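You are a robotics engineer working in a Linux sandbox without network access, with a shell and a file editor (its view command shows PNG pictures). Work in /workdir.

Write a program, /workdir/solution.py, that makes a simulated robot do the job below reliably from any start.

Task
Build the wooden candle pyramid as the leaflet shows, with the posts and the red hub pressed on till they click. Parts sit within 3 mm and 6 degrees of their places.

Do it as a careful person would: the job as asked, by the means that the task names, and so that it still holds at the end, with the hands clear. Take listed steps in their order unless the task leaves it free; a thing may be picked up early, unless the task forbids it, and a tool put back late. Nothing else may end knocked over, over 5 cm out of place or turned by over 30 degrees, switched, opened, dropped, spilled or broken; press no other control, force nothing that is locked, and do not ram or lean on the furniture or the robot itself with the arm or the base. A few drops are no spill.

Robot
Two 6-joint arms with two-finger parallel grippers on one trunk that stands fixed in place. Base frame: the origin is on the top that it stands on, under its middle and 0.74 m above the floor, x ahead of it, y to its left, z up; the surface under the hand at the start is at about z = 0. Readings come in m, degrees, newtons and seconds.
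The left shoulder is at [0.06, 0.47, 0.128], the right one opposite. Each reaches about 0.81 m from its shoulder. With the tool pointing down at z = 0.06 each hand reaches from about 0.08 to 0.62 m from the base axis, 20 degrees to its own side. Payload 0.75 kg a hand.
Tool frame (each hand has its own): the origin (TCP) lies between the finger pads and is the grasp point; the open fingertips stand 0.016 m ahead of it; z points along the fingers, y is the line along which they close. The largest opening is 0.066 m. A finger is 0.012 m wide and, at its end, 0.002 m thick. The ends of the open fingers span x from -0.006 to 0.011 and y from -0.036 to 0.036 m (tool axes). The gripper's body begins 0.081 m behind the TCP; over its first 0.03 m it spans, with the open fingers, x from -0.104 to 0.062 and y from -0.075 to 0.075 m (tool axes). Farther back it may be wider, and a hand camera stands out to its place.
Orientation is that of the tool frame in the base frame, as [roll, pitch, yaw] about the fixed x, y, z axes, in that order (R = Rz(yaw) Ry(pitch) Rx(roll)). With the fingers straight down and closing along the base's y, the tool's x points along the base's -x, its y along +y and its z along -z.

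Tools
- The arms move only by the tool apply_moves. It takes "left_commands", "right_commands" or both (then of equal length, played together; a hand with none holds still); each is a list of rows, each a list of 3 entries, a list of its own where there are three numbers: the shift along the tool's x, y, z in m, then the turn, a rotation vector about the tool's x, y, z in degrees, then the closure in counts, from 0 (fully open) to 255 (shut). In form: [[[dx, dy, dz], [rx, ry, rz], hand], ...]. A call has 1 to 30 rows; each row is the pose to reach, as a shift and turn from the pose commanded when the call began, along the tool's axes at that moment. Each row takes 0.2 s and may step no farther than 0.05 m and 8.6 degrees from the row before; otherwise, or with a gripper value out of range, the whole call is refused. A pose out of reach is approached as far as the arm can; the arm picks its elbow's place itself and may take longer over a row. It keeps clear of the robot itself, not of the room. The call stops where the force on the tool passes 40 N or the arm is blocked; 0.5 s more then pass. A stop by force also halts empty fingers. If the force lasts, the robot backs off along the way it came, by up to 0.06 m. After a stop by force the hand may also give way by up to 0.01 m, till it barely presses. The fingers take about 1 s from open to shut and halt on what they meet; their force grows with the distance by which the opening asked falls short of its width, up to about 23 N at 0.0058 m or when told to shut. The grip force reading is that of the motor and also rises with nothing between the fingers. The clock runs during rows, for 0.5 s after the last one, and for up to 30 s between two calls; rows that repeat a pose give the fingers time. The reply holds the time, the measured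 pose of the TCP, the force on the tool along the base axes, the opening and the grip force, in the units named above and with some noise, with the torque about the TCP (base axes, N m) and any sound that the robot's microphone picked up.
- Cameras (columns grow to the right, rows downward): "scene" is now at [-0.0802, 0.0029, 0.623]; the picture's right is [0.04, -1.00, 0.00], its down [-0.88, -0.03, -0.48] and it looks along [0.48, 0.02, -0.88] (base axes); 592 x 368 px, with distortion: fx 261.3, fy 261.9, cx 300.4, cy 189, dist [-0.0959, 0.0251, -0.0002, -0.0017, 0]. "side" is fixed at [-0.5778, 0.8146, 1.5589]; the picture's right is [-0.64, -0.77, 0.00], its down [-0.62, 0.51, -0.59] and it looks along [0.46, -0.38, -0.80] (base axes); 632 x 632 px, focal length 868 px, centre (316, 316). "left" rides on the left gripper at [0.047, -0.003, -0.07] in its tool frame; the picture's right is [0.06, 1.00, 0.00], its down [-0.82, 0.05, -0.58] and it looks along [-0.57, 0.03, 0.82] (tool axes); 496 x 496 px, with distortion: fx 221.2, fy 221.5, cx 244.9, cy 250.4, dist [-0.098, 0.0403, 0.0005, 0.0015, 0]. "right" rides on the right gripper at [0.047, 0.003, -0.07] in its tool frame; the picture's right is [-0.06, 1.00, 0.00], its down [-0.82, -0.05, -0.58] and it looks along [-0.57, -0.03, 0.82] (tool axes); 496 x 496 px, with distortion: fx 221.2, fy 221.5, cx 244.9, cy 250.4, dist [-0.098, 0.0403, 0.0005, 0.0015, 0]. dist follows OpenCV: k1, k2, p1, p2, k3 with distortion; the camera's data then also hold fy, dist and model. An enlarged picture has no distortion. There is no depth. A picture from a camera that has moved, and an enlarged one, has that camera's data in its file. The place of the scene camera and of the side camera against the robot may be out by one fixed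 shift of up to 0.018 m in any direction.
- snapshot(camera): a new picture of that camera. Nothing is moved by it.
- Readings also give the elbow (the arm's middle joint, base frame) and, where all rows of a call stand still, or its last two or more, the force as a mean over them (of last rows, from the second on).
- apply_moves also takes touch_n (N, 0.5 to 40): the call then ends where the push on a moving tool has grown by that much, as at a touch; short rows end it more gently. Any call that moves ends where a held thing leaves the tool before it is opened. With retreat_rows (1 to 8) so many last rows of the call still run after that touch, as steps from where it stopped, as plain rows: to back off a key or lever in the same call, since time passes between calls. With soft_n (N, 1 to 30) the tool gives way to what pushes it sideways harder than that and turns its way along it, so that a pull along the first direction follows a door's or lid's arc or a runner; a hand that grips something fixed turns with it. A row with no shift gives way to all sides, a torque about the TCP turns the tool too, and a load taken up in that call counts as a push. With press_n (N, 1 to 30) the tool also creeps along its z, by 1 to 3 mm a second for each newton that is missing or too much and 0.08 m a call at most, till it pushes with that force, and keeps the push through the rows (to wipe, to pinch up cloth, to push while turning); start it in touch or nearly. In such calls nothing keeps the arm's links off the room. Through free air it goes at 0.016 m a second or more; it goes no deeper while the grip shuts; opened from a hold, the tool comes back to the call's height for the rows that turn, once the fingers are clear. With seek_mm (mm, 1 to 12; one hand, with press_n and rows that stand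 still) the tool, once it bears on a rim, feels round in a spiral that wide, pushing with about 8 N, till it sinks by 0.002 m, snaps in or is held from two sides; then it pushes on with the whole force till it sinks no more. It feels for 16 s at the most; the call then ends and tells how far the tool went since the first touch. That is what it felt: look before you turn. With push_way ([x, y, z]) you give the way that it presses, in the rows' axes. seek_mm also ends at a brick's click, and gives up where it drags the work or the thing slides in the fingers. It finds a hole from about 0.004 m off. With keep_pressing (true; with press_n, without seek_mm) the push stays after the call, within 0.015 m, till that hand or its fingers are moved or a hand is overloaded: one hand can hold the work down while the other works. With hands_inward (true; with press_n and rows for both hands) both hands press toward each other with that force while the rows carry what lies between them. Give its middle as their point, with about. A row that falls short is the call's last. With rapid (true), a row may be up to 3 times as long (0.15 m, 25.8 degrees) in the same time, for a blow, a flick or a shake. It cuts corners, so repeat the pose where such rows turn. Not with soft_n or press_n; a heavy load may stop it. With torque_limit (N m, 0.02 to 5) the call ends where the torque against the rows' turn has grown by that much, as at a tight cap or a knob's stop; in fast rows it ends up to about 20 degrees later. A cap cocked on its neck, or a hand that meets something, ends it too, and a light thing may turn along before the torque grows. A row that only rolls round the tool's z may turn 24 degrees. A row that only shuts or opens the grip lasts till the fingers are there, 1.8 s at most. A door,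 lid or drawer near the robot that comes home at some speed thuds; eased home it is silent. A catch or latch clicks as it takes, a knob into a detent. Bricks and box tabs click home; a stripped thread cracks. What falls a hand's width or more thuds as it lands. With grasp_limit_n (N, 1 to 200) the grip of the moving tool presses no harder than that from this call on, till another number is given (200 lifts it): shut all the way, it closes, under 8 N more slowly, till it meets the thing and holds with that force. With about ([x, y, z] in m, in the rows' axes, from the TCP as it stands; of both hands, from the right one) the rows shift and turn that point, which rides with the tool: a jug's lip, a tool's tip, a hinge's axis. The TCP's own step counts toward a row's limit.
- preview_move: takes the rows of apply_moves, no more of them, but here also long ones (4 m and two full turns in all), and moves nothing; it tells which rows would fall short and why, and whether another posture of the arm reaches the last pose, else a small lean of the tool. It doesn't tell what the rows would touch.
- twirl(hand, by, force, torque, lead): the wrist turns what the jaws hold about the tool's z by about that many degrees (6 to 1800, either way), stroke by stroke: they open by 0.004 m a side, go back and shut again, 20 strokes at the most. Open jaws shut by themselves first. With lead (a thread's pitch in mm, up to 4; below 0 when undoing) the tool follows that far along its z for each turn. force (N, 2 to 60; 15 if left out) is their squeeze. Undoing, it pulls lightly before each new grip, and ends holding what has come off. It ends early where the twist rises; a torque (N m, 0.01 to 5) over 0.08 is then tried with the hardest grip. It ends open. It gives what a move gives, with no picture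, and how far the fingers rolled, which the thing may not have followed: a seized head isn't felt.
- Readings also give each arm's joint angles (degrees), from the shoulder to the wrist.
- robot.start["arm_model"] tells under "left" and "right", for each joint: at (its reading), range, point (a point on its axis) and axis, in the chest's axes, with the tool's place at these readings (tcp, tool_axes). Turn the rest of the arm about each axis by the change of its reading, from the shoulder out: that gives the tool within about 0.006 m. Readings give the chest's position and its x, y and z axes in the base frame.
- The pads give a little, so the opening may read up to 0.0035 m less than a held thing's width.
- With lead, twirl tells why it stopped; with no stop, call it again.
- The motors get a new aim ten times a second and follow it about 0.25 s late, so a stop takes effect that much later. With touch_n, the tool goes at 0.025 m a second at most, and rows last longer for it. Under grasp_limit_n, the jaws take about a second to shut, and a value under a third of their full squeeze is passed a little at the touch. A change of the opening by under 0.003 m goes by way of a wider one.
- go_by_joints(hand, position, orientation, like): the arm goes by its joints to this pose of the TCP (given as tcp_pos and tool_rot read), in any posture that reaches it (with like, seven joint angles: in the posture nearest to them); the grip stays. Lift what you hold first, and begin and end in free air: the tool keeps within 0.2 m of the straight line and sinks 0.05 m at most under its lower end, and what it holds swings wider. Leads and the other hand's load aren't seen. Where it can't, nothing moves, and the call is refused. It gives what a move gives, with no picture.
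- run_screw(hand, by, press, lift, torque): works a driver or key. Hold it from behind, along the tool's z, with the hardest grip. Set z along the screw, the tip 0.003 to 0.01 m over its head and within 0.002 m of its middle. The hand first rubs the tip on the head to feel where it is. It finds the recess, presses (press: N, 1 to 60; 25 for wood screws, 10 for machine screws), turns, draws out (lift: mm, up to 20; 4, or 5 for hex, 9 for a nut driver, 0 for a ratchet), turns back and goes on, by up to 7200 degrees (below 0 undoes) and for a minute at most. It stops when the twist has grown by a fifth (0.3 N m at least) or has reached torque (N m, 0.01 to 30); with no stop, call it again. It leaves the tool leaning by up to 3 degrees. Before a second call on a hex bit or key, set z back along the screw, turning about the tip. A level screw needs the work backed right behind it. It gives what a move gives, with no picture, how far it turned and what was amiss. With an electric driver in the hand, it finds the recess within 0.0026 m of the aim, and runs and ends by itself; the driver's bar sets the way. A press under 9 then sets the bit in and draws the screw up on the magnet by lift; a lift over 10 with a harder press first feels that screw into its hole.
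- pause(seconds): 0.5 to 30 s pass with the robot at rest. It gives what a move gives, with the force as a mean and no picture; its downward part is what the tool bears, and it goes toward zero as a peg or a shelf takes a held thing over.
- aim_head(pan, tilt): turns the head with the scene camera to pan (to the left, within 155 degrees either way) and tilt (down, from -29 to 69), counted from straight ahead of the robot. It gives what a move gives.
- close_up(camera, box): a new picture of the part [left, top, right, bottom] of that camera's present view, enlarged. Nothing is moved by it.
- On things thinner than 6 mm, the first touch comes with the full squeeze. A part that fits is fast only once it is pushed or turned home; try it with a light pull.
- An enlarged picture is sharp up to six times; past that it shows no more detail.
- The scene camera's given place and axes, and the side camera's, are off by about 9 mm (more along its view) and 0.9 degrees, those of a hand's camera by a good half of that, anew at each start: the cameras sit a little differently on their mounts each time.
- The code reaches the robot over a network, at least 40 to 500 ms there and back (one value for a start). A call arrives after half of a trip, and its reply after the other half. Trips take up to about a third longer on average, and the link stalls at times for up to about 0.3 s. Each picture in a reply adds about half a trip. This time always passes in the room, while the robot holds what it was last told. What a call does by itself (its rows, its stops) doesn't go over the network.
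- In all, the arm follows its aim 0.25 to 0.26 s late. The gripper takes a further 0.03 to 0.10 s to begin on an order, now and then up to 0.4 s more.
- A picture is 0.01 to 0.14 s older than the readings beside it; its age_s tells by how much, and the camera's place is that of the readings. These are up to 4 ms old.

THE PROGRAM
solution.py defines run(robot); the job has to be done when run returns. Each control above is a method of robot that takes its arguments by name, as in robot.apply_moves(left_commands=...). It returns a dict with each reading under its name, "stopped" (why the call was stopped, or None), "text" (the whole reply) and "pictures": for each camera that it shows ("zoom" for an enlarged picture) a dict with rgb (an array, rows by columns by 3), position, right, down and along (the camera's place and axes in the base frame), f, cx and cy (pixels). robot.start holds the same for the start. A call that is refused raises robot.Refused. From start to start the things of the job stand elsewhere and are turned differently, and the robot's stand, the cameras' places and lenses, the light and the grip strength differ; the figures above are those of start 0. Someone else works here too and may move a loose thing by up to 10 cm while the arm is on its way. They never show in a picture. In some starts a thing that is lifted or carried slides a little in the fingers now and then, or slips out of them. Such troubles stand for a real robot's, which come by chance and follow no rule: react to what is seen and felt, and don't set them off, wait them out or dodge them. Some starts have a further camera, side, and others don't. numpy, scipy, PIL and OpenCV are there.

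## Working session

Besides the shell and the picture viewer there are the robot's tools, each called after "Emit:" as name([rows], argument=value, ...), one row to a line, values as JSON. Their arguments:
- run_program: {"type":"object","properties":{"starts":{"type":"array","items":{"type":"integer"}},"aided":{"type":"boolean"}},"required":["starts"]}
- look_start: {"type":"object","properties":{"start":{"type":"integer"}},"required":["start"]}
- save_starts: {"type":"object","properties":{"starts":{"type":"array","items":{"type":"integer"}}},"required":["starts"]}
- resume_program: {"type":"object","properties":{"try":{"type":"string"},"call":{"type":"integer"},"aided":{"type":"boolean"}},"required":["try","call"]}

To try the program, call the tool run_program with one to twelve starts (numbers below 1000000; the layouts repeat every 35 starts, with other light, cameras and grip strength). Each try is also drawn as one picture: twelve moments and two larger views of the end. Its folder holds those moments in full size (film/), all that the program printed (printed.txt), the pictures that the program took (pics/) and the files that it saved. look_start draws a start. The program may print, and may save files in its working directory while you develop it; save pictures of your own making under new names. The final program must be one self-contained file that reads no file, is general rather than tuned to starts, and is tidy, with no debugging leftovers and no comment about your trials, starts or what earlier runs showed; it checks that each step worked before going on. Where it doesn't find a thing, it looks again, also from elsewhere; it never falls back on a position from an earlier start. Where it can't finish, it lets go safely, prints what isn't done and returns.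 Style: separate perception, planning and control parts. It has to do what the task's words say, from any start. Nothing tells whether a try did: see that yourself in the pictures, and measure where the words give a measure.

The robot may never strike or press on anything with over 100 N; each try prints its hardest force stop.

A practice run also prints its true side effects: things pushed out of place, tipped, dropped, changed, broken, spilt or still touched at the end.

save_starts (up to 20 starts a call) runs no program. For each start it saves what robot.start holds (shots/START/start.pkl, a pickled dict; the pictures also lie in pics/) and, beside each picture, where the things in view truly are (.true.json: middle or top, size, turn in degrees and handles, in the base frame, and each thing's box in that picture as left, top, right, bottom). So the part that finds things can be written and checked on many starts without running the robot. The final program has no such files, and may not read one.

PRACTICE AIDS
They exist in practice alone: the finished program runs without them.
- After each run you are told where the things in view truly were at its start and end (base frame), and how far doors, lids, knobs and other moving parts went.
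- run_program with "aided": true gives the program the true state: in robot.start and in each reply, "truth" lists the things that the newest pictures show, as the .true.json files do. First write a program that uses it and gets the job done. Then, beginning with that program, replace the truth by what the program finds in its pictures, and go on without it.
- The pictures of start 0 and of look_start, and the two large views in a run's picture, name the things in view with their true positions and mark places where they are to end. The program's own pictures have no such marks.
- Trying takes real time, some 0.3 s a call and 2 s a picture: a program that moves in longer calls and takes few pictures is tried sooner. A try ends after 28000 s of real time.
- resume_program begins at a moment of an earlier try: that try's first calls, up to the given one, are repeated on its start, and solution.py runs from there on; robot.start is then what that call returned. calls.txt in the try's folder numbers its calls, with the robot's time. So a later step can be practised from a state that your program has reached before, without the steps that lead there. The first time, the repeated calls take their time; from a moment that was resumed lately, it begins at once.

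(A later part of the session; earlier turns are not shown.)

View /tmp/m.png

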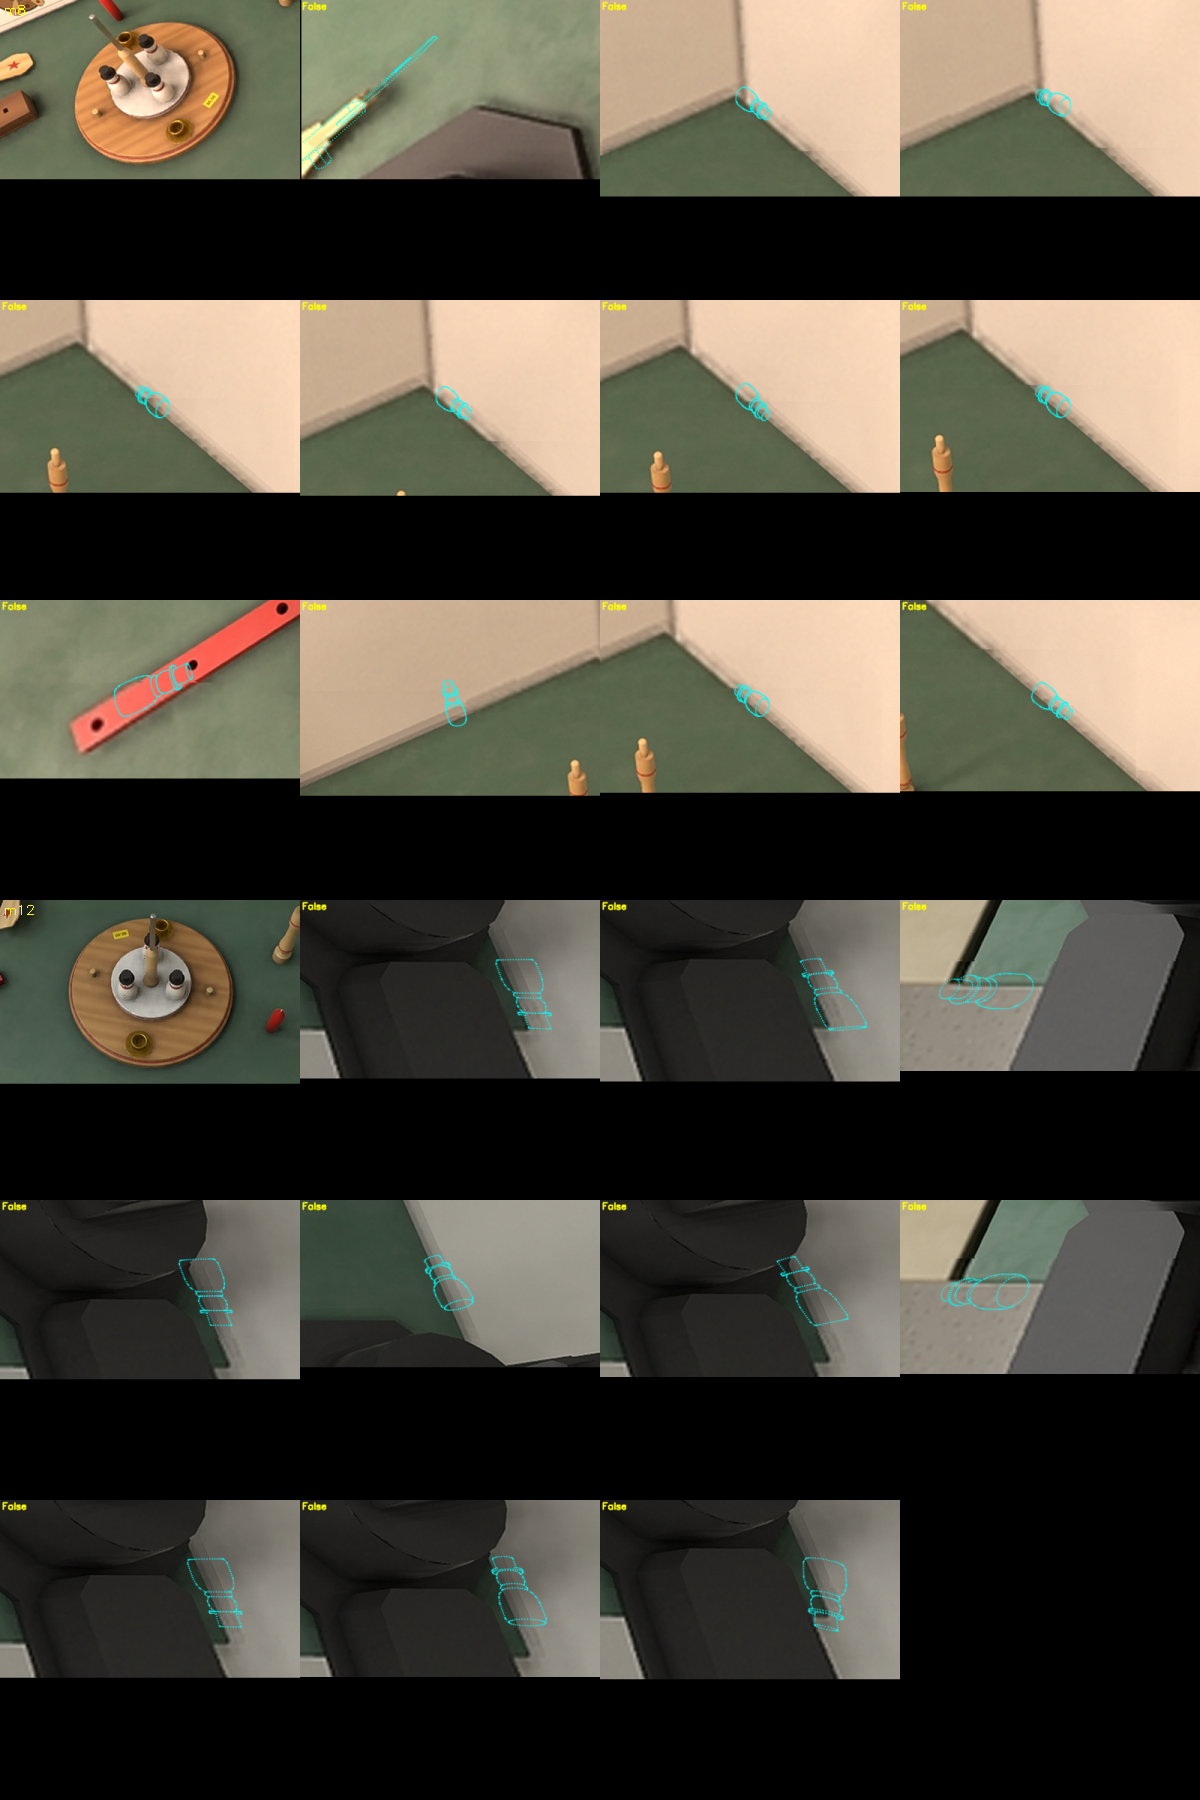

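```bash
cd /workdir; wc -l src/*.py; ls; ls dev; cat build.sh
```

```text
   122 src/a_geometry.py
   149 src/b_solids.py
   199 src/c_parts.py
   207 src/d_vision.py
    71 src/e_arm.py
   215 src/f_belief.py
   188 src/g_eyes.py
   227 src/h_survey.py
   155 src/j_space.py
   356 src/k_plan.py
   189 src/m_control.py
   238 src/n_skills.py
   168 src/o_job.py
  2484 total
bak
build.sh
data
dev
pics
runs
shots
solution.py
src
start0
__pycache__
basefits.pkl
bot2.py
colors0.py
devlib.py
dry.py
e_prev1.py
e_prev2.py
e_prev3.py
exp.py
f.sh
fake.py
fall.py
fit_base.pkl
fit_base2.pkl
fit_base3.pkl
fit_candle.pkl
fit_hub.pkl
fit_post.pkl
fit_snow.pkl
fit_tt.pkl
fit_vane.pkl
fit_vane2.pkl
leaf.pkl
lib.py
models0.py
mont.py
mounts.pkl
names.py
plot.py
refind.py
s_full1.py
stats.py
sub.py
survey_all.sh
t1.py
t10.py
t11.py
t12.py
t2.py
t3.py
t4.py
t5.py
t6.py
t7.py
t8.py
t9.py
trace.py
turn1.py
u1.py
u2.py
u3.py
u4.py
u5.py
u6.py
u7.py
u8.py
u9.py
v1.py
v2.py
v3.py
v4.py
w1.py
w2.py
w3.py
w4.py
w5.py
w6.py
w7.py
w8.py
w9.py
x1.py
x2.py
x3.py
x4.py
x5.py
y1.py
y2.py
y3.py
y4.py
y5.py
y6.py
y7.py
z1.py
z2.py
z3.py
z4.py
#!/bin/bash
# build.sh [dev] : concatenates src/*.py (and the tracing, for dev) into solution.py
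cd /workdir; cat src/*.py > solution.py
[ "$1" = dev ] && cat dev/trace.py >> solution.py
python -m py_compile solution.py && wc -l solution.py; rm -rf __pycache__
```

```bash
cd /workdir; cat src/h_survey.py src/f_belief.py
```

```text
# ======================================================================================
# Perception: finding things whose places are not known
# ======================================================================================

def stencil(kind, frame):
    """Points on the thing as the camera would see it, their materials, a ring round it, and its heart."""
    middle, radius = kind.solid.bounds()
    middle, span = carry(frame, middle), np.linspace(-1.15, 1.15, 39) * radius
    rays = unit(middle + grid(span, span, [0]) @ turn_between(Z, middle).T)
    far, material = (layer.reshape(39, 39) for layer in cast_all([(kind.solid, frame)], rays)[:2])
    gap, nearest = ndimage.distance_transform_edt(~np.isfinite(far), return_indices=True)
    points = rays.reshape(39, 39, 3) * far[tuple(nearest)][..., None]
    low = carry(inverse(frame), points)[..., 2] < 100
    depth = ndimage.distance_transform_edt(low & (material == kind.colour))
    heart = points.reshape(-1, 3)[(depth - np.linalg.norm(points - middle, axis=2) / radius).argmax()]
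    inside, ring = low & (gap == 0), low & (gap > 1) & (gap < 2.3)
    thin = inside.sum() // 70 + 1
    return points[inside][::thin], material[inside][::thin], points[ring][::ring.sum() // 50 + 1], heart


class Search:
    """Matches the things' colours with those parts of a view that nothing known explains."""

    LEAST = 0.5

    def __init__(self, view, eye, others):
        self.view, self.eye = view, eye
        self.stride = max(1, round(3 * view.focal / eye[2, 3] * -eye[2, 2]))
        self.looks = view.looks[:, ::self.stride, ::self.stride]
        self.rays = view.rays(grid(*(np.arange(count) * self.stride for count in self.looks.shape[1:]))[:, ::-1])
        self.taken = np.zeros(self.looks.shape, bool)
        self.taken[:] = (self.rays @ eye[2, :3] > -0.2).reshape(self.looks.shape[1:])
        for solid, frame in others:
            self.explain(solid, frame)

    def explain(self, solid, frame):
        material = cast_all([(solid, frame)], self.rays)[1].reshape(self.looks.shape[1:])
        for stuff in set(np.unique(material)) - {TABLE}:
            layers = slice(None) if stuff in (GRIPPER, BROWN, PAPER) else stuff
            self.taken[layers] |= cv2.dilate(np.uint8(material == stuff), np.ones((5, 5))) > 0

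    def sample(self, layers, material, points):
        pixels = self.view.project(points)
        column, row = np.moveaxis(np.rint(pixels / self.stride).astype(int), -1, 0)
        return layers[material, row.clip(0, layers.shape[1] - 1), column.clip(0, layers.shape[2] - 1)]

    def slide(self, rays, point):
        """The level shifts, in the camera's frame, that bring the point onto each ray."""
        up = self.eye[2, :3]
        return rays * ((point @ up) / (rays @ up))[:, None] - point

    def placings(self, kind, rest):
        """Frames in this rest and every heading near each patch of the thing's colour, with the rays to that patch."""
        step, below = int(kind.solid.bounds()[1] / 100) + 1, inverse(self.eye)[:3, 3]
        seeds = np.zeros(self.looks.shape[1:], bool)
        seeds[::step, ::step] = True
        seeds = self.rays[(seeds & (self.looks[kind.colour] > 0.6) & ~self.taken[kind.colour]).ravel()]
        spots = carry(self.eye, below + self.slide(seeds, below))[:, :2]
        cells = np.unique(spots // max(0.35 * self.eye[2, 3], 60), axis=0, return_inverse=True)[1].ravel()
        for cell, yaw in itertools.product(np.unique(cells), kind.yaws(rest)):
            frame = spin(yaw) @ rest
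            middle = carry(frame, kind.solid.bounds()[0])[:2]
            yield shift(*(spots[cells == cell].mean(0) - middle)) @ frame, seeds[cells == cell]

    def matches(self, kind, placings):
        """The frames at which the colours agree, each with its points in the camera's frame; the best first."""
        fresh = self.looks * ~self.taken
        shown = np.maximum(np.maximum(fresh, fresh[kind.colour]), np.float32(0.45) * self.taken.any(0))
        radius, inward, found = kind.solid.bounds()[1], inverse(self.eye), []
        for frame, seeds in placings:
            inside, material, ring, heart = stencil(kind, inward @ frame)
            shifts = np.zeros((1, 3)) if seeds is None else self.slide(seeds, heart)
            scores = self.sample(shown, material, inside + shifts[:, None]).mean(1)
            shifts, scores = shifts[scores > self.LEAST], scores[scores > self.LEAST]
            scores = scores - self.sample(fresh, kind.colour, ring + shifts[:, None]).mean(1)
            while len(scores) and scores.max() > self.LEAST:
                best = shifts[scores.argmax()]
                found.append((scores.max(), moved(frame, self.eye[:3, :3] @ best), inside + best))
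                scores = np.where(np.linalg.norm(shifts - best, axis=1) > 0.7 * radius, scores, 0)
        return [match[1:] for match in sorted(found, key=FIRST, reverse=True)]

    def candidates(self, kind, rests, seats):
        """For each likely place, the rival frames of the thing there. Its rests take turns in proposing places."""
        middle, radius = kind.solid.bounds()
        marks = middle + radius * np.array([0 * Z, Z, X * (kind.period >= 180)])
        lists = [self.matches(kind, self.placings(kind, rest)) for rest in rests]
        lists[0][:0] = self.matches(kind, [(seat, None) for seat in seats])
        tried = []

        def is_new(frame):
            return all(np.abs(carry(frame - other, marks)).max() > 15 for other in tried)

        for frame, inside in filter(None, itertools.chain(*itertools.zip_longest(*lists))):
            free = self.sample(self.looks[kind.colour, None] * ~self.taken[kind.colour], 0, inside).mean() > 0.25
            if free and is_new(frame):
                tried.append(frame)
                rivals = [next((other for other, _ in matches if norm(carry(other - frame, middle)) < 0.6 * radius), frame)
                          for matches in lists]
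                rivals = list(filter(is_new, rivals))
                tried += rivals
                yield [frame] + rivals


class Survey:
    """Finds the table and everything on it."""

    ON_TABLE = (300, 300, 0.1, 0.05, 0.05, 8)
    ASKEW = (300, 300, 2, 5, 5, 10)

    def __init__(self, rig, scene, eyes):
        self.rig, self.belief, self.scene, self.eyes = rig, rig.belief, scene, eyes

    def overview(self, camera):
        return self.eyes.take(camera, [0, 0, *map(int, camera.size)])

    def map_table(self, view):
        """Takes the table's edges from its green top, and tells walls from a neighbouring table."""
        eye = self.rig.head.world()
        green = ndimage.binary_opening(cv2.GaussianBlur(view.looks[TABLE], (0, 0), 1) > 0.6, iterations=2)
        labels = ndimage.label(green)[0]
        rays = view.rays(np.argwhere(labels == np.bincount(labels[green]).argmax())[:, ::-1]) @ eye[:3, :3].T
        points = eye[:3, 3] - rays * eye[2, 3] / rays[:, 2:]
        low, high = points.min(0), points.max(0)
        walled = []
        for turn in (0, 90, 180, 270):
            beyond = (low + high) / 2 + heading(turn) * ((high - low) / 2 + 50)
            beyond = carry(inverse(eye), beyond + np.outer(range(-100, 300, 10), abs(heading(turn + 90))))
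            walled.append(turn != 180 and view.like(WOOD, view.project(beyond)).mean() < 0.4)
        self.scene.table, self.scene.room = (low, high), [(make_room(low, high, walled), np.eye(4))]

    def tiles(self, camera):
        """Enlarged pictures that together cover the camera's view."""
        for corner in grid((0.3, 0, 0.6), (0.15, 0.4)):
            yield self.eyes.take(camera, [int(side) for side in np.r_[corner, corner + 0.4] * np.tile(camera.size, 2)])

    def search(self, camera, view):
        """Looks for all lost things in this view; when few are left, also for fallen ones."""
        fallen = len(self.scene.lost()) < 6
        search = Search(view, camera.world(), self.eyes.others(camera))
        for kind in dict.fromkeys(thing.kind for thing in self.scene.lost()):
            wanted = [thing for thing in self.scene.lost() if thing.kind is kind]
            rests = kind.rests if fallen else kind.rests[:1]
            seats = [rack.world() @ seat for rack in self.scene.all(RACK) for seat in RACK_SEATS if kind is VANE]
            seats += [seat.world() for seat in self.scene.free(kind) if seat.parent in self.scene.pyramid()]
            search.eye, misses = camera.world(), 0
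            for rivals in search.candidates(kind, rests, seats):
                if self.confirm(camera, wanted[0], [frame for rival in rivals for frame in self.borne(camera, kind, rival)]):
                    for member in self.scene.family(wanted.pop(0)):
                        search.explain(member.kind.solid, inverse(camera.world()) @ member.world())
                else:
                    misses += 1
                if not wanted or misses > 1 + len(rests) + len(wanted):
                    break

    def borne(self, camera, kind, frame):
        """Where on the line of sight to this frame the thing may lie: on the table, or on something flat."""
        if kind in (LEAFLET, BASE, RACK) or kind.lowest(frame) > 2:
            return [frame]
        floors = [(thing.kind.solid, inverse(thing.world())) for thing in self.scene.things
                  if thing.kind in (BASE, RACK) or thing is self.scene.seats[0].part]
        sight, frames = camera.world()[:3, 3] - carry(frame, kind.solid.bounds()[0]), []
        for height in (0, PLATE_TOP, RACK_TOP, WASHER_TOP + DISC_TOP):
            raised = moved(frame, sight * height / sight[2])
            foot = carry(raised, kind.solid.bounds()[0]) * (1, 1, 0) + Z * height
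            sunk = np.any([solid.distance(carry(inward @ raised, kind.cloud)) < -3 for solid, inward in floors], axis=0)
            held = height == 0 or any(abs(solid.distance(carry(inward, [foot]))[0]) < 2 for solid, inward in floors)
            frames += [raised] * int(held and sunk.mean() < 0.2)
        return frames or [frame]

    def suppose(self, camera, thing, frame):
        """Believes the thing to be on the line of sight to this frame, and at its height."""
        if thing.kind is BASE:
            frame = pose(rot(Z * yaw_of(thing.frame)), frame[:3, 3])
        standing = tilt_of(frame) < 1 and frame[2, 3] < 1 and thing.kind is not LEAFLET
        thing.put(None, frame, self.ON_TABLE if standing else self.ASKEW)
        seen = self.belief.between(camera, thing)[0]
        ray = unit(inverse(seen)[:3, 3] - thing.kind.solid.bounds()[0])
        self.belief.learn(camera, thing, seen, np.pad((np.eye(3) - np.outer(ray, ray)) / 4 ** 2, (0, 3)))
        return thing

    def confirm(self, camera, thing, rivals):
        """Takes a closer look at a place, and keeps the best of the rival frames if its edges are there."""
        thing.slack = None
        view = self.eyes.frame(camera, [self.suppose(camera, thing, rivals[0])])
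        self.scene.found.add(thing)
        if len(rivals) > 1:
            merits = [self.eyes.fit(camera, view, self.suppose(camera, thing, frame)).merit() for frame in rivals]
            self.suppose(camera, thing, rivals[np.argmax(merits)])
        turning = thing.kind in (BASE, TURNTABLE, HUB) and tilt_of(thing.frame) < 5
        fit = (self.eyes.measure_turning if turning else self.eyes.measure)(camera, view, thing)
        if fit and fit.count > 40:
            self.scene.settle(thing, (1, 1, 1, 1, 1, 2))
        else:
            self.scene.forget(thing)
        return thing in self.scene.found

    def sweep(self, camera, view):
        """Searches the camera's whole view, then piece by piece; tells whether all is found."""
        for piece in itertools.chain([view], self.tiles(camera)):
            self.search(camera, piece)
            if not self.scene.lost():
                return True
        return False

    def presence(self, camera, view, thing):
        """How much the thing's place looks like it (0 to 1), where it would stand out. A hidden place passes."""
        points, materials = stencil(thing.kind, inverse(camera.world()) @ thing.world())[:2]
        far, behind = cast_all(self.eyes.others(camera, thing), unit(points))[:2]
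        pixels = view.project(points)
        shown = view.holds(pixels) & (far > np.linalg.norm(points, axis=1) - 1)
        telling = shown & (behind != materials)
        like = np.maximum(view.like(materials, pixels), view.like(thing.kind.colour, pixels) * (behind != thing.kind.colour))
        return like[telling].mean() if shown.mean() > 0.4 and telling.mean() > 0.15 else 1.0

    def doubts(self):
        """The things that seem to have left their places. Under the crossbar, the snowmen no longer show well."""
        head = self.rig.head
        view, unseen = self.overview(head), (LEAFLET, SNOWMAN) if self.scene.one(CROSSBAR).parent else (LEAFLET,)
        return [thing for thing in self.scene.things if thing.kind not in unseen and self.presence(head, view, thing) < 0.45]

    def recheck(self, things):
        """Measures the base and these things with the head, and forgets those that are not there."""
        for thing in dict.fromkeys(self.scene.all(BASE) + things):
            if self.scene.known(thing) and not self.eyes.look(self.rig.head, thing):
                self.scene.forget(thing)


# ======================================================================================
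# Perception: one joint belief about where the hands, the cameras and the things are
# ======================================================================================

class Body:
    """Anything with a pose. Its uncertain frame follows a known link from its parent."""

    def __init__(self, belief, kind=None):
        self.belief, self.kind = belief, kind
        self.parent, self.link, self.frame, self.slack = None, np.eye(4), np.eye(4), None
        self.slot = belief.enrol(self)

    def world(self):
        local = self.link @ self.frame
        return local if self.parent is None else self.parent.world() @ local

    def slopes(self):
        """The step, in its own axes, that each unknown of the belief gives this body."""
        result = np.zeros((6, len(self.belief.spread)))
        if self.parent is not None:
            result = adjoint(inverse(self.link @ self.frame)) @ self.parent.slopes()
        result[:, self.slot] += np.eye(6)
        return result

    def correct(self, step):
        self.frame = nudge(self.frame, step)

    def put(self, parent, frame, doubt, about=None):
        """Forgets what was known and sets the body anew."""
        self.parent, self.frame = parent, frame
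        self.belief.spread[self.slot, :] = self.belief.spread[:, self.slot] = 0
        self.loosen(doubt, about)
        return self

    def change(self, by):
        """Moves the body by a known shift and turn in its own axes."""
        steps, spread = adjoint(inverse(by)), self.belief.spread
        self.frame = self.frame @ by
        spread[self.slot, :] = steps @ spread[self.slot, :]
        spread[:, self.slot] = spread[:, self.slot] @ steps.T

    def loosen(self, doubt, about=None):
        """Adds doubt: shifts and turns in the frame `about`, by default the parent's axes at the body."""
        about = shift(*self.frame[:3, 3]) if about is None else about
        steps = adjoint(inverse(self.frame) @ about) * doubt
        self.belief.spread[self.slot, self.slot] += steps @ steps.T

    def fade(self, keep, doubt):
        """Lets a passing error die away and a new one of the same size take its place."""
        self.frame = nudge(np.eye(4), keep * difference(np.eye(4), self.frame))
        self.belief.spread[self.slot, :] *= keep
        self.belief.spread[:, self.slot] *= keep
        self.belief.spread[self.slot, self.slot] += (1 - keep ** 2) * np.diag(np.square(doubt))


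class Linkage(Body):
    """An arm's end. Its unknowns are the offsets of the joints from their readings."""

    def __init__(self, belief, kinematics):
        super().__init__(belief)
        self.kinematics, self.joints, self.offsets = kinematics, np.zeros(6), np.zeros(6)
        belief.spread[self.slot, self.slot] = np.diag(np.square([0.8, 0.6, 0.8, 2.5, 1.5, 2.5]))

    def world(self):
        return self.kinematics.forward(self.joints + self.offsets)

    def slopes(self):
        result = np.zeros((6, len(self.belief.spread)))
        result[:, self.slot] = self.kinematics.jacobian(self.joints + self.offsets)
        return result

    def correct(self, step):
        self.offsets = self.offsets + step


class Belief:
    """A Kalman filter with six unknowns for each body."""

    MODEL_ERROR = np.diag(np.square([0.12, 0.12, 0.12, 0.12, 0.12, 0.12]))

    def __init__(self):
        self.bodies, self.spread = [], np.zeros((0, 0))

    def enrol(self, body):
        self.bodies.append(body)
        self.spread = np.pad(self.spread, (0, 6))
        return slice(len(self.spread) - 6, len(self.spread))

    def between(self, viewer, body):
        """The body's frame in the viewer's, its covariance, and its slopes."""
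        frame = inverse(viewer.world()) @ body.world()
        slopes = body.slopes() - adjoint(inverse(frame)) @ viewer.slopes()
        return frame, slopes @ self.spread @ slopes.T, slopes

    def learn(self, viewer, body, seen, information, pull=np.zeros(6)):
        """Takes in a measurement: the body's frame as seen, and how firmly each step of it is held."""
        frame, spread, slopes = self.between(viewer, body)
        temper = np.linalg.inv(np.eye(6) + information @ self.MODEL_ERROR)
        information = temper @ information
        pull = temper @ pull + information @ difference(frame, seen)
        gain = self.spread @ slopes.T @ np.linalg.inv(np.eye(6) + information @ spread)
        for other, step in zip(self.bodies, (gain @ pull).reshape(-1, 6)):
            other.correct(step)
        self.spread = self.spread - gain @ information @ slopes @ self.spread
        self.spread = (self.spread + self.spread.T) / 2


class Seat:
    """A place in the pyramid for one part."""

    def __init__(self, kind, parent, frame):
        self.kind, self.parent, self.frame = kind, parent, frame
        self.part, self.clicked = None, False

    def world(self):
        return self.parent.world() @ self.frame

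    def nearest(self, frame):
        """Of the frames in which a part fills this seat, the one nearest to the given frame."""
        yaw = yaw_of(inverse(self.world()) @ frame)
        return self.world() @ spin(yaw - wrap(yaw, self.kind.period) if self.kind.period >= 180 else yaw)

    def takes(self, frame):
        """Whether a part at this frame sits in it."""
        step = difference(self.nearest(frame), frame)
        return norm(step[:3]) < 3 and norm(step[3:]) < 9

    def holds(self, part):
        """Whether this part is home in it."""
        return part.kind is self.kind and self.takes(part.world()) and (self.clicked or self.kind not in (POST, HUB))


class Scene:
    """The kit, those of its things whose places are known, and what stands round them."""

    def __init__(self, rig):
        self.hands = rig.hands
        self.kit = [Body(rig.belief, kind) for kind in KINDS for _ in range(kind.count)]
        self.seats = [Seat(kind, self.one(parent), frame) for kind, parent, frames in STEPS for frame in frames]
        self.found, self.room, self.table = set(), [], None

    def known(self, thing):
        return thing in self.found and (thing.parent not in self.kit or self.known(thing.parent))

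    @property
    def things(self):
        return [thing for thing in self.kit if self.known(thing)]

    def all(self, kind):
        return [thing for thing in self.things if thing.kind is kind]

    def one(self, kind):
        return next(thing for thing in self.kit if thing.kind is kind)

    def lost(self):
        return [thing for thing in self.kit if thing not in self.found]

    def loose(self, kind=None):
        return [thing for thing in self.things if thing.parent is None and kind in (None, thing.kind)]

    def free(self, kind=None):
        return [seat for seat in self.seats if seat.part is None and kind in (None, seat.kind)]

    def rides(self, thing):
        """Whether it goes round with the rotor."""
        return thing.kind in RIDERS and thing.parent in self.kit

    def family(self, body):
        """The thing and all that is fitted to it."""
        return [body] + [member for thing in self.things if thing.parent is body for member in self.family(thing)]

    def pyramid(self):
        return [member for base in self.all(BASE) for member in self.family(base)]

    def seat_of(self, part):
        """The free seat in which the part is home, if any."""
        return next((seat for seat in self.free(part.kind) if seat.parent in self.pyramid() and seat.holds(part)), None)

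    def settle(self, part, doubt):
        """Notes where a part has come to rest: home in a seat, or loose."""
        frame = part.world()
        for seat in self.seats:
            seat.part = None if seat.part is part else seat.part
        seat = self.seat_of(part)
        if seat:
            seat.part = part.put(seat.parent, inverse(seat.parent.world()) @ frame, doubt)
        elif part.parent is not None:
            part.put(None, frame, doubt)
        part.slack = ((3, 3, 4, 5, 5, 8) if seat else (6, 6, 3, 7, 7, 10), None)
        return seat

    def right_rotor(self):
        """Left alone, the turntable rights itself on its pin; only its angle stays."""
        seat = self.seats[0]
        if seat.part:
            seat.part.put(seat.parent, seat.frame @ spin(yaw_of(seat.part.frame)), (0.35, 0.35, 0.25, 0.25, 0.25, 2))
            seat.part.slack = ((0.5, 0.5, 1.5, 4, 4, 8), None)

    def forget(self, thing):
        self.found.discard(thing)
        for seat in self.seats:
            seat.part = None if seat.part is thing else seat.part

    def shapes(self, *without):
        """The solids and frames of all but these things and hands."""
        shapes = [(thing.kind.solid, thing.world()) for thing in self.things if thing not in without]
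        arms = [shape for hand in self.hands.values() if hand not in without for shape in hand.shapes()]
        return shapes + arms + [(STAND, np.eye(4))] + self.room

    def clearance(self, kind, frame, *without):
        """How far a thing put there would be from all else; below 0 it would overlap."""
        points = carry(frame, kind.cloud[::len(kind.cloud) // 200 + 1])
        return min(solid.distance(carry(inverse(other), points)).min() for solid, other in self.shapes(*without))
```

```bash
cd /workdir; cat src/g_eyes.py src/c_parts.py
```

```text
# ======================================================================================
# Perception: taking pictures and measuring known things in them
# ======================================================================================

def camera_frame(picture):
    left, _, right = np.linalg.svd(np.c_[picture['right'], picture['down'], picture['along']])
    return pose(left @ right, 1000 * np.array(picture['position']))


class Camera(Body):
    def __init__(self, belief, name, picture):
        super().__init__(belief)
        self.name, self.palette = name, Palette(picture['rgb'], 3.5 if name in SIDES else 4.2)
        self.size = np.array(picture['rgb'].shape[1::-1])
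        self.lens = np.array([[picture['f'], 0, picture['cx']], [0, picture.get('fy', picture['f']), picture['cy']], [0, 0, 1]])
        self.distortion = np.array(picture.get('dist', np.zeros(5)), float)

    def box_round(self, points, margin, zoom=6):
        """The part of the picture, in its proportions, that shows these points of the world."""
        seen = carry(inverse(self.world()), points)
        seen = np.c_[np.clip(seen[:, :2] / seen[:, 2:].clip(10), -1.3, 1.3), np.ones(len(seen))]
        pixels = cv2.projectPoints(seen, np.zeros(3), np.zeros(3), self.lens, self.distortion)[0][:, 0]
        low, high = np.clip(pixels.min(0) - margin, 0, self.size), np.clip(pixels.max(0) + margin, 0, self.size)
        size = self.size * np.clip(((high - low) / self.size).max(), min(1 / zoom, 1), 1)
        corner = np.clip((low + high - size) / 2, 0, self.size - size)
        return [int(value) for value in (*corner, *(corner + size))]


class Eyes:
    """Measures things with the cameras and corrects the belief."""

    FINEST, CLEAR = 0.2, 0.72

    def __init__(self, rig, scene):
        self.rig, self.belief, self.scene = rig, rig.belief, scene

    def take(self, camera, box):
        picture = self.rig.call('close_up', camera=camera.name, box=box)['pictures']['zoom']
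        if camera.name in self.rig.hands:
            self.rig.hands[camera.name].follow(camera_frame(picture) @ inverse(camera.link))
        else:
            camera.link = camera_frame(picture)
        return View(picture, camera.palette)

    def frame(self, camera, bodies, slack=0):
        """A close-up of these things, with room for the doubt about them."""
        points = np.vstack([carry(body.world(), body.kind.cloud) for body in bodies])
        zoom = 6
        for body in bodies:
            frame, spread, _ = self.belief.between(camera, body)
            scale = norm(carry(frame, body.kind.solid.bounds()[0])) / camera.lens[0, 0]
            slack = max(slack, 2.5 * np.sqrt(np.diag(spread)[:3].max()) / scale)
            zoom = min(zoom, scale / self.FINEST)
        return self.take(camera, camera.box_round(points, 8 + slack, zoom))

    def others(self, camera, *without):
        """All else that may show or hide something, in the camera's frame."""
        hand, eye = self.rig.hands.get(camera.name), inverse(camera.world())
        shapes = self.scene.shapes(hand, *without) + (hand.shapes()[:1] if hand else [])
        return [(solid, eye @ frame) for solid, frame in shapes]

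    def fit(self, camera, view, body, change=np.eye(4)):
        """The best fit near where the thing is believed to be after this change."""
        prior, spread, _ = self.belief.between(camera, body)
        steps = adjoint(inverse(change))
        prior, spread = prior @ change, steps @ spread @ steps.T + Belief.MODEL_ERROR
        sight = (view, body.kind.solid, self.others(camera, body))
        best = Fit([sight], prior, spread)
        start = best_shift(sight, prior, spread)
        if norm(start[:3, 3] - best.frame[:3, 3]) > 1.5:
            best = max(best, Fit([sight], prior, spread, start), key=Fit.merit)
        best.change = change
        return best

    def measure(self, camera, view, body, changes=(np.eye(4),)):
        """Fits the thing near where it is believed to be, or may have slid. Gives the fit; None if it is not there."""
        fit = max((self.fit(camera, view, body, change) for change in changes), key=Fit.merit)
        if fit.support < self.CLEAR and body.slack is not None:
            firm = self.belief.spread.copy()
            body.loosen(*body.slack)
            loose = max((self.fit(camera, view, body, change) for change in changes), key=Fit.merit)
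            if loose.trusted() and loose.support > fit.support + 0.1:
                fit = loose
            else:
                self.belief.spread = firm
        if not fit.trusted():
            return None
        body.change(fit.change)
        self.belief.learn(camera, body, fit.frame, fit.information, fit.pull)
        return fit

    def look(self, camera, body):
        """Takes a picture of a thing and measures it; if it rides round on another, that one first."""
        if not self.scene.rides(body):
            return self.measure(camera, self.frame(camera, [body]), body)
        self.scene.right_rotor()
        view = self.frame(camera, [body, body.parent])
        self.measure_turning(camera, view, body.parent)
        return self.measure(camera, view, body)

    def glance(self, camera, bodies):
        """Takes in what one picture shows clearly of these things."""
        view = self.frame(camera, bodies)
        for body in bodies:
            fit = self.fit(camera, view, body)
            if fit.trusted() and fit.support > self.CLEAR:
                self.belief.learn(camera, body, fit.frame, fit.information, fit.pull)

    def measure_turning(self, camera, view, body):
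        """Measures a thing that may have turned about its axis by any angle."""
        prior, frame = self.belief.between(camera, body)[0], self.fit(camera, view, body).frame
        seats = [seat for seat in self.scene.seats if seat.parent is body and seat.kind in RIDERS and seat.part]
        dial = Dial(view, body.kind, frame @ spin(-difference(prior, frame)[5]), self.others(camera, *self.scene.family(body)))
        angle, lead = dial.read(seats)
        body.change(spin(angle))
        body.loosen((0.1, 0.1, 0.1, 0.2, 0.2, 3 if lead > 20 else 10))
        return self.measure(camera, view, body)

    def find_mount(self, hand):
        """Finds where the camera sits on the hand from the fingers, seen at two openings."""
        sights = []
        for gap in (26, 56):
            hand.set_gap(gap)
            view = self.take(hand.camera, [int(side) for side in hand.camera.size.take([0, 1, 0, 1]) * (0.22, 0.2, 0.78, 0.76)])
            sights.append((view, make_fingers(hand.gap, False), ()))
        prior = start = inverse(hand.camera.link)
        for reach, step, width in ((18, 2, 6), (2, 0.5, 3)):
            offsets = grid(*[np.arange(-reach, reach + step, step)] * 3)
            scores = sum(Outline(view, solid, start).scan(offsets, width) for view, solid, _ in sights)
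            start = moved(start, offsets[scores.argmax()])
        fit = Fit(sights, prior, np.diag(np.square([7, 7, 7, 0.6, 0.6, 0.6])), start)
        if fit.support > 0.45:
            hand.camera.put(hand, prior @ inverse(fit.frame), (0.15, 0.15, 0.2, 0.1, 0.1, 0.1))
        return fit.support > 0.45


class Dial:
    """Finds how far a thing has turned about its axis, by drawing it at every angle and comparing the colours.

    Evidence is the area, in square mm, by which a drawing agrees better with the picture."""

    ANGLES = np.arange(0, 360, 3)

    def __init__(self, view, kind, frame, others):
        self.view, self.kind, self.frame, self.others = view, kind, frame, others

    def evidence(self, kind, local, angles, backdrop):
        """For each angle: what is gained by drawing a thing at this place, turned so, over the backdrop."""
        view, points = self.view, carry(local, kind.cloud)
        middle = Z * (points[:, 2].min() + points[:, 2].max()) / 2
        radius, middle = np.linalg.norm(points - middle, axis=1).max(), carry(self.frame, middle)
        stride = max(1.0, view.focal / norm(middle) * min(radius / 50, 2))
        pixels = grid(*(np.arange(2, size - 2, stride) for size in view.size))
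        pixels = pixels[np.linalg.norm(np.cross(view.rays(pixels), middle), axis=1) < radius]
        rays = view.rays(pixels)
        depth, stuff = cast_all(backdrop, rays)[:2]
        before, gains = view.like(stuff, pixels), []
        for angle in angles:
            far, material = cast_all([(kind.solid, self.frame @ spin(angle) @ local)], rays)[:2]
            gains.append((view.like(material, pixels) - before)[far < depth].sum())
        return np.array(gains) * (stride * norm(middle) / view.focal) ** 2

    def read(self, seats):
        """The likeliest angle, given that these seats are filled, and its lead over the average."""
        scores = self.evidence(self.kind, np.eye(4), self.ANGLES[self.ANGLES < self.kind.period], self.others)
        scores = np.resize(scores, len(self.ANGLES))
        if seats:
            local = spin(-yaw_of(seats[0].frame)) @ seats[0].frame
            rider = self.evidence(seats[0].kind, local, self.ANGLES, self.others + [(self.kind.solid, self.frame)])
            scores = scores + sum(np.roll(rider.clip(-100), -round(yaw_of(seat.frame) / 3)) for seat in seats)
        best = (scores - 0.3 * np.abs(wrap(self.ANGLES))).argmax()
        return wrap(self.ANGLES[best]), scores[best] - scores.mean()


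def best_shift(sight, frame, spread):
    """The frame, shifted within its doubt to where the colours along the outline agree best."""
    view, solid, others = sight
    outline = Outline(view, solid, frame, others)
    sizes, axes = np.linalg.eigh(frame[:3, :3] @ spread[:3, :3] @ frame[:3, :3].T)
    middle, radius = solid.bounds()
    middle = carry(frame, middle)
    across = np.maximum(np.linalg.norm(np.cross(axes.T, unit(middle)), axis=1), radius / norm(middle))
    stride = max(1.5 * outline.scale, (np.sqrt(sizes.clip(0)) * across).max() / 6)
    counts = (3 * np.sqrt(sizes.clip(0)) * across / stride).astype(int)
    offsets = grid(*(np.arange(-count, count + 1) for count in counts)) * (stride / across) @ axes.T
    return moved(frame, offsets[outline.scan(offsets, max(2, stride / outline.scale)).argmax()])


# ======================================================================================
# The kit. Each part's origin lies in the face on which it rests once it is fitted.
# ======================================================================================

PLATE_TOP, WASHER_TOP, CUP_FLOOR, DISC_TOP, POST_SHOULDER, HUB_SEAT = 16, 19, 18, 8, 105, 140
POST_SPAN, CUP_SPAN, PEG_RING, SLOT_RING = 74, 82, 34, 21
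PEG_BEARINGS = (-90, 30, 150)
BLADE_TWIST, RACK_TOP, SHAFT_TOP, VANE_SEAT = 28.6, 20, 152, 17.2
FINGER_TIP = 16


def make_base():
    solid = Solid().turned([(103, 0), (104.8, 1.3), (104.8, 8.4), (103.5, 10.2), (101.6, 10.3, RED),
                            (102.15, 11), (100.6, 12.1, WOOD), (100.3, 14.8), (99.2, 16),
                            (13.75, 16, BRASS), (13.75, 19), (2.93, 19), (2.93, 30), (1.95, 31), (0, 31)], WOOD)
    for side in (-1, 1):
        solid.turned([(3.95, 16), (3.95, 27), (2.75, 28.2), (0, 28.2)], WOOD, (side * POST_SPAN, 0))
        solid.turned([(13.2, 16), (16.8, 18.15), (8.9, 18.3), (8.9, 29.2), (0, 29.2)], BRASS, (0, side * CUP_SPAN))
    return solid


def make_turntable():
    solid = Solid().turned([(0, 0), (49.4, 0), (50, 0.6), (50, 3.1, RED), (50.3, 4), (50, 4.95, WHITE), (50, 7.1),
                            (49.4, 8), (10.3, 8, WOOD), (10.3, 12), (6, 20.5), (7, 26), (7, 78), (3, 86.1, STEEL),
                            (2.95, 150.6), (1.6, 152), (0, 152)], WHITE)
    for angle in PEG_BEARINGS:
        solid.turned([(2.4, 8), (2.4, 14.8), (1.7, 15.8), (0, 15.8)], BRASS, heading(angle)[:2] * PEG_RING)
    return solid


def make_snowman():
    return Solid().turned([(0, 0), (10.3, 0), (11.5, 2.9), (11.5, 14.5), (10.75, 19), (9.6, 22), (7.1, 24.6, RED),
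                           (7.85, 26.2), (6.85, 28.1), (6.2, 28.1, WHITE), (7.85, 31.5), (7.8, 34.5), (7, 37.5),
                           (5.9, 39, BLACK), (9, 39), (9, 40.5), (5.75, 40.5), (6.1, 50), (0, 50)], WHITE)


def make_post():
    return Solid().turned([(0, 0), (11, 0), (11, 14), (6.5, 19), (8.95, 24), (9, 28, RED), (9.75, 29), (9, 30, WOOD),
                           (9.05, 33.5), (6.5, 50), (6.5, 74), (8.95, 82), (8.95, 87, RED), (9.75, 88),
                           (8.95, 89, WOOD), (8.95, 105), (3.95, 105), (3.95, 119.8), (2.85, 121), (0, 121)], WOOD)


def make_candle():
    return Solid().turned([(0, 0), (6.35, 0), (7, 0.9), (7, 47), (2, 55), (0, 55)], RED)


def make_crossbar():
    solid = Solid().box((-90, 90), (-11, 11), (0, 12), RED)
    for x, radius in ((-POST_SPAN, 4.4), (0, 3.7), (POST_SPAN, 4.4)):
        solid.turned([(radius, 12.02), (0, 12.02)], HOLE, (x, 0))
    return solid


def make_hub():
    solid = Solid().turned([(0, 0), (30, 0), (30, 16), (7.4, 16, BRASS), (7.4, 31.7), (3, 35), (4.5, 39),
                            (1.1, 44), (0, 44)], RED)
    for angle in range(0, 360, 60):
        solid.box((17.55, 24.45), (-2.45, 2.45), (15.95, 16.02), HOLE, spin(angle))
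    return solid


def make_vane():
    solid = Solid().box((-5.9, 35.9), (-4.25, 4.25), (0, 10.2), WOOD)
    peg = [(x, y, z) for x in (-1, 1) for y in (-1, 1) for z in (0, -12)]
    tip = [(x * 2.2, y * 1.2, -13.2) for x in (-1, 1) for y in (-1, 1)]
    solid.block(np.vstack([np.array(peg) * (3.15, 2.15, 1), tip]), WOOD)
    blade = shift(z=5) @ pose(rot(X * BLADE_TWIST))
    edge = [(28, 9), (77.6, 20.4), (82.6, 19.6), (94.4, 13), (96.1, 9.7)]
    solid.slab(edge + [(x, -y) for x, y in edge], -1.15, 1.15, WOOD, blade)
    middle = np.array([74.1, 0])
    for angle in range(0, 360, 72):
        rim = [middle + heading(angle + turn)[:2] * r for turn, r in ((-36, 3.83), (0, 9.25), (36, 3.83))]
        solid.slab([middle] + rim, 1.15, 1.2, RED, blade)
    return solid


def make_rack():
    solid = Solid().box((-20, 20), (-150, 150), (0, RACK_TOP), BROWN)
    for y in range(-125, 126, 50):
        solid.box((-3.5, 3.5), (y - 2.5, y + 2.5), (RACK_TOP - 0.05, RACK_TOP + 0.02), HOLE)
    return solid


def make_leaflet():
    """The card leans back; its origin is the middle of its front edge."""
    return Solid().slab([(0, 0), (195, 0), (151, 262)], -211, 211, PAPER, pose(rot(X * 90)))


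@functools.lru_cache(64)
def make_fingers(gap, knuckles=True):
    """The two fingers in the tool's frame."""
    solid = Solid()
    tip = [(x, y, FINGER_TIP) for x in (-3, 7) for y in (0, 1.7)]
    root = [(-19.6, 4.6, -30), (-19.6, 22.4, -30), (16, 5.5, -30), (16, 22.4, -30)]
    knuckle = list(itertools.product((-27, 26), (4, 27), (-31, -81)))
    for side in (-1, 1):
        for corners in (tip + root, knuckle)[:1 + knuckles]:
            solid.block((np.array(corners) + Y * gap / 2) * (1, side, 1), GRIPPER)
    return solid


def make_palm():
    """The gripper's rail, motor and two cameras, in the tool's frame."""
    solid = Solid().box((-22, 22), (-75, 75), (-114, -81), GRIPPER).box((-30, 24), (-21, 21), (-165, -110), GRIPPER)
    housing = [(-58, -118), (-97, -98), (-114, -124), (-74, -148), (-24, -140), (-24, -120)]
    return solid.box((22, 62), (-11, 11), (-98, -69), GRIPPER).slab(housing, -23, 23, GRIPPER, pose(rot(X * 90)))


def make_links():
    """The arm's links, each in the frame of the joint that moves it."""
    links = ([((-45, 45), (-52, 52), (-55, 25))],
             [((-22, 22), (-52, 52), (-20, 50)), ((-17, 17), (-17, 17), (50, 290)), ((-20, 82), (-50, 50), (268, 322))],
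             [((-20, 20), (-50, 50), (-20, 45)), ((-17, 17), (-17, 17), (45, 200))],
             [((-24, 28), (-32, 32), (-100, 16))],
             [((-45, 20), (-24, 24), (-20, 45))])
    return [functools.reduce(lambda solid, box: solid.box(*box, GRIPPER), boxes, Solid()) for boxes in links]


def make_stand():
    """The fixed parts of the robot: the arms' feet and the head's mast."""
    solid = Solid().turned([(48, 0), (48, 60), (28, 60), (28, 125), (0, 125)], GRIPPER)
    solid.box((-24, 24), (-24, 24), (0, 520), GRIPPER, pose(rot(Y * -19.5), (0, 0, 110)))
    for y in (-470, 470):
        solid.turned([(106, 0), (106, 14), (70, 14), (70, 78), (0, 78)], GRIPPER, (60, y))
        solid.box((-130, 0), (y - 50, y + 50), (0, 50), GRIPPER)
    return solid


def make_room(low, high, walled):
    """What lies beyond the table's edges: a wall, or else a neighbour that is to be left alone."""
    solid = Solid()
    for turn, edge, wall in zip((0, 90, 180, 270), (high[0], high[1], -low[0], -low[1]), walled):
        solid.box((edge, edge + 3000), (-3000, 3000), (-5, 1500 if wall else 5), PAPER, spin(turn))
    return solid


def lying(z, pitch, roll=0.0):
    return pose(rot(Y * pitch) @ rot(X * roll), Z * z)


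class Kind:
    """A sort of thing. It looks the same after a turn by its period; a period of 0 means it is round.

    Its rests are the ways in which it stays on a level surface, the usual one first."""

    def __init__(self, name, count, solid, colour, period, rests=(np.eye(4),)):
        self.name, self.count, self.solid, self.colour = name, count, solid, colour
        self.period, self.rests = period, rests
        self.cloud = solid.cloud(max(8, solid.bounds()[1] / 15))

    def yaws(self, rest):
        """The headings in which it looks different enough to be searched for."""
        if self is LEAFLET:
            return range(-30, 31, 3)
        if tilt_of(rest) < 1 and self.period < 180 or self is BASE:
            return [0]
        return np.arange(0, self.period if self.period == 180 else 360, min(10, 600 / self.solid.bounds()[1]))

    def leans(self, frame):
        """By what angle a thing at this frame is off each of its rests."""
        if self.period < 180:
            return np.array([abs(tilt_of(frame) - tilt_of(rest)) for rest in self.rests])
        return np.array([angle_between(frame[2, :3], rest[2, :3]) for rest in self.rests])

    def lowest(self, frame):
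        return carry(frame, self.cloud)[:, 2].min()

    def landed(self, frame):
        """A frame turned like this one, with the thing's middle over the origin and its lowest point on the table."""
        turned = pose(frame[:3, :3])
        return moved(turned, -np.r_[carry(turned, self.solid.bounds()[0])[:2], self.lowest(turned)])


UPRIGHT = np.eye(4)
LEAFLET = Kind('leaflet', 1, make_leaflet(), PAPER, 360)
BASE = Kind('base', 1, make_base(), WOOD, 180)
RACK = Kind('rack', 1, make_rack(), BROWN, 180)
TURNTABLE = Kind('turntable', 1, make_turntable(), WHITE, 120, (UPRIGHT, lying(50, 108.5)))
CROSSBAR = Kind('crossbar', 1, make_crossbar(), RED, 180, (UPRIGHT, lying(11, 0, 90)))
HUB = Kind('hub', 1, make_hub(), RED, 60, (UPRIGHT, lying(30, 90), lying(32.4, 134)))
VANE = Kind('vane', 6, make_vane(), WOOD, 360, (lying(13, 9.7, -31.5), lying(5.5, -7.7, -79), lying(13, 3.8, 158)))
POST = Kind('post', 2, make_post(), WOOD, 0, (UPRIGHT, lying(11.3, 91.2)))
SNOWMAN = Kind('snowman', 3, make_snowman(), WHITE, 0, (UPRIGHT, lying(12.8, 95.5)))
CANDLE = Kind('candle', 2, make_candle(), RED, 0, (UPRIGHT, lying(7, 90)))
KINDS = (LEAFLET, BASE, RACK, TURNTABLE, CROSSBAR, HUB, VANE, POST, SNOWMAN, CANDLE)
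RIDERS = (SNOWMAN, VANE)
RACK_SEATS = [shift(y=y) @ spin(yaw) @ lying(RACK_TOP + 1, 4) for y in range(-125, 126, 50) for yaw in (0, 180)]
PALM, LINKS, STAND = make_palm(), make_links(), make_stand()

# The leaflet's steps after the base: which kind goes onto which, and where.
STEPS = ((TURNTABLE, BASE, [shift(z=WASHER_TOP)]),
         (SNOWMAN, TURNTABLE, [spin(angle) @ shift(PEG_RING, 0, DISC_TOP) for angle in PEG_BEARINGS]),
         (POST, BASE, [shift(x, 0, PLATE_TOP) for x in (-POST_SPAN, POST_SPAN)]),
         (CANDLE, BASE, [shift(0, y, CUP_FLOOR) for y in (-CUP_SPAN, CUP_SPAN)]),
         (CROSSBAR, BASE, [shift(z=PLATE_TOP + POST_SHOULDER)]),
         (HUB, TURNTABLE, [shift(z=HUB_SEAT)]),
         (VANE, HUB, [spin(angle) @ shift(SLOT_RING, 0, VANE_SEAT) for angle in range(0, 360, 60)]))
```

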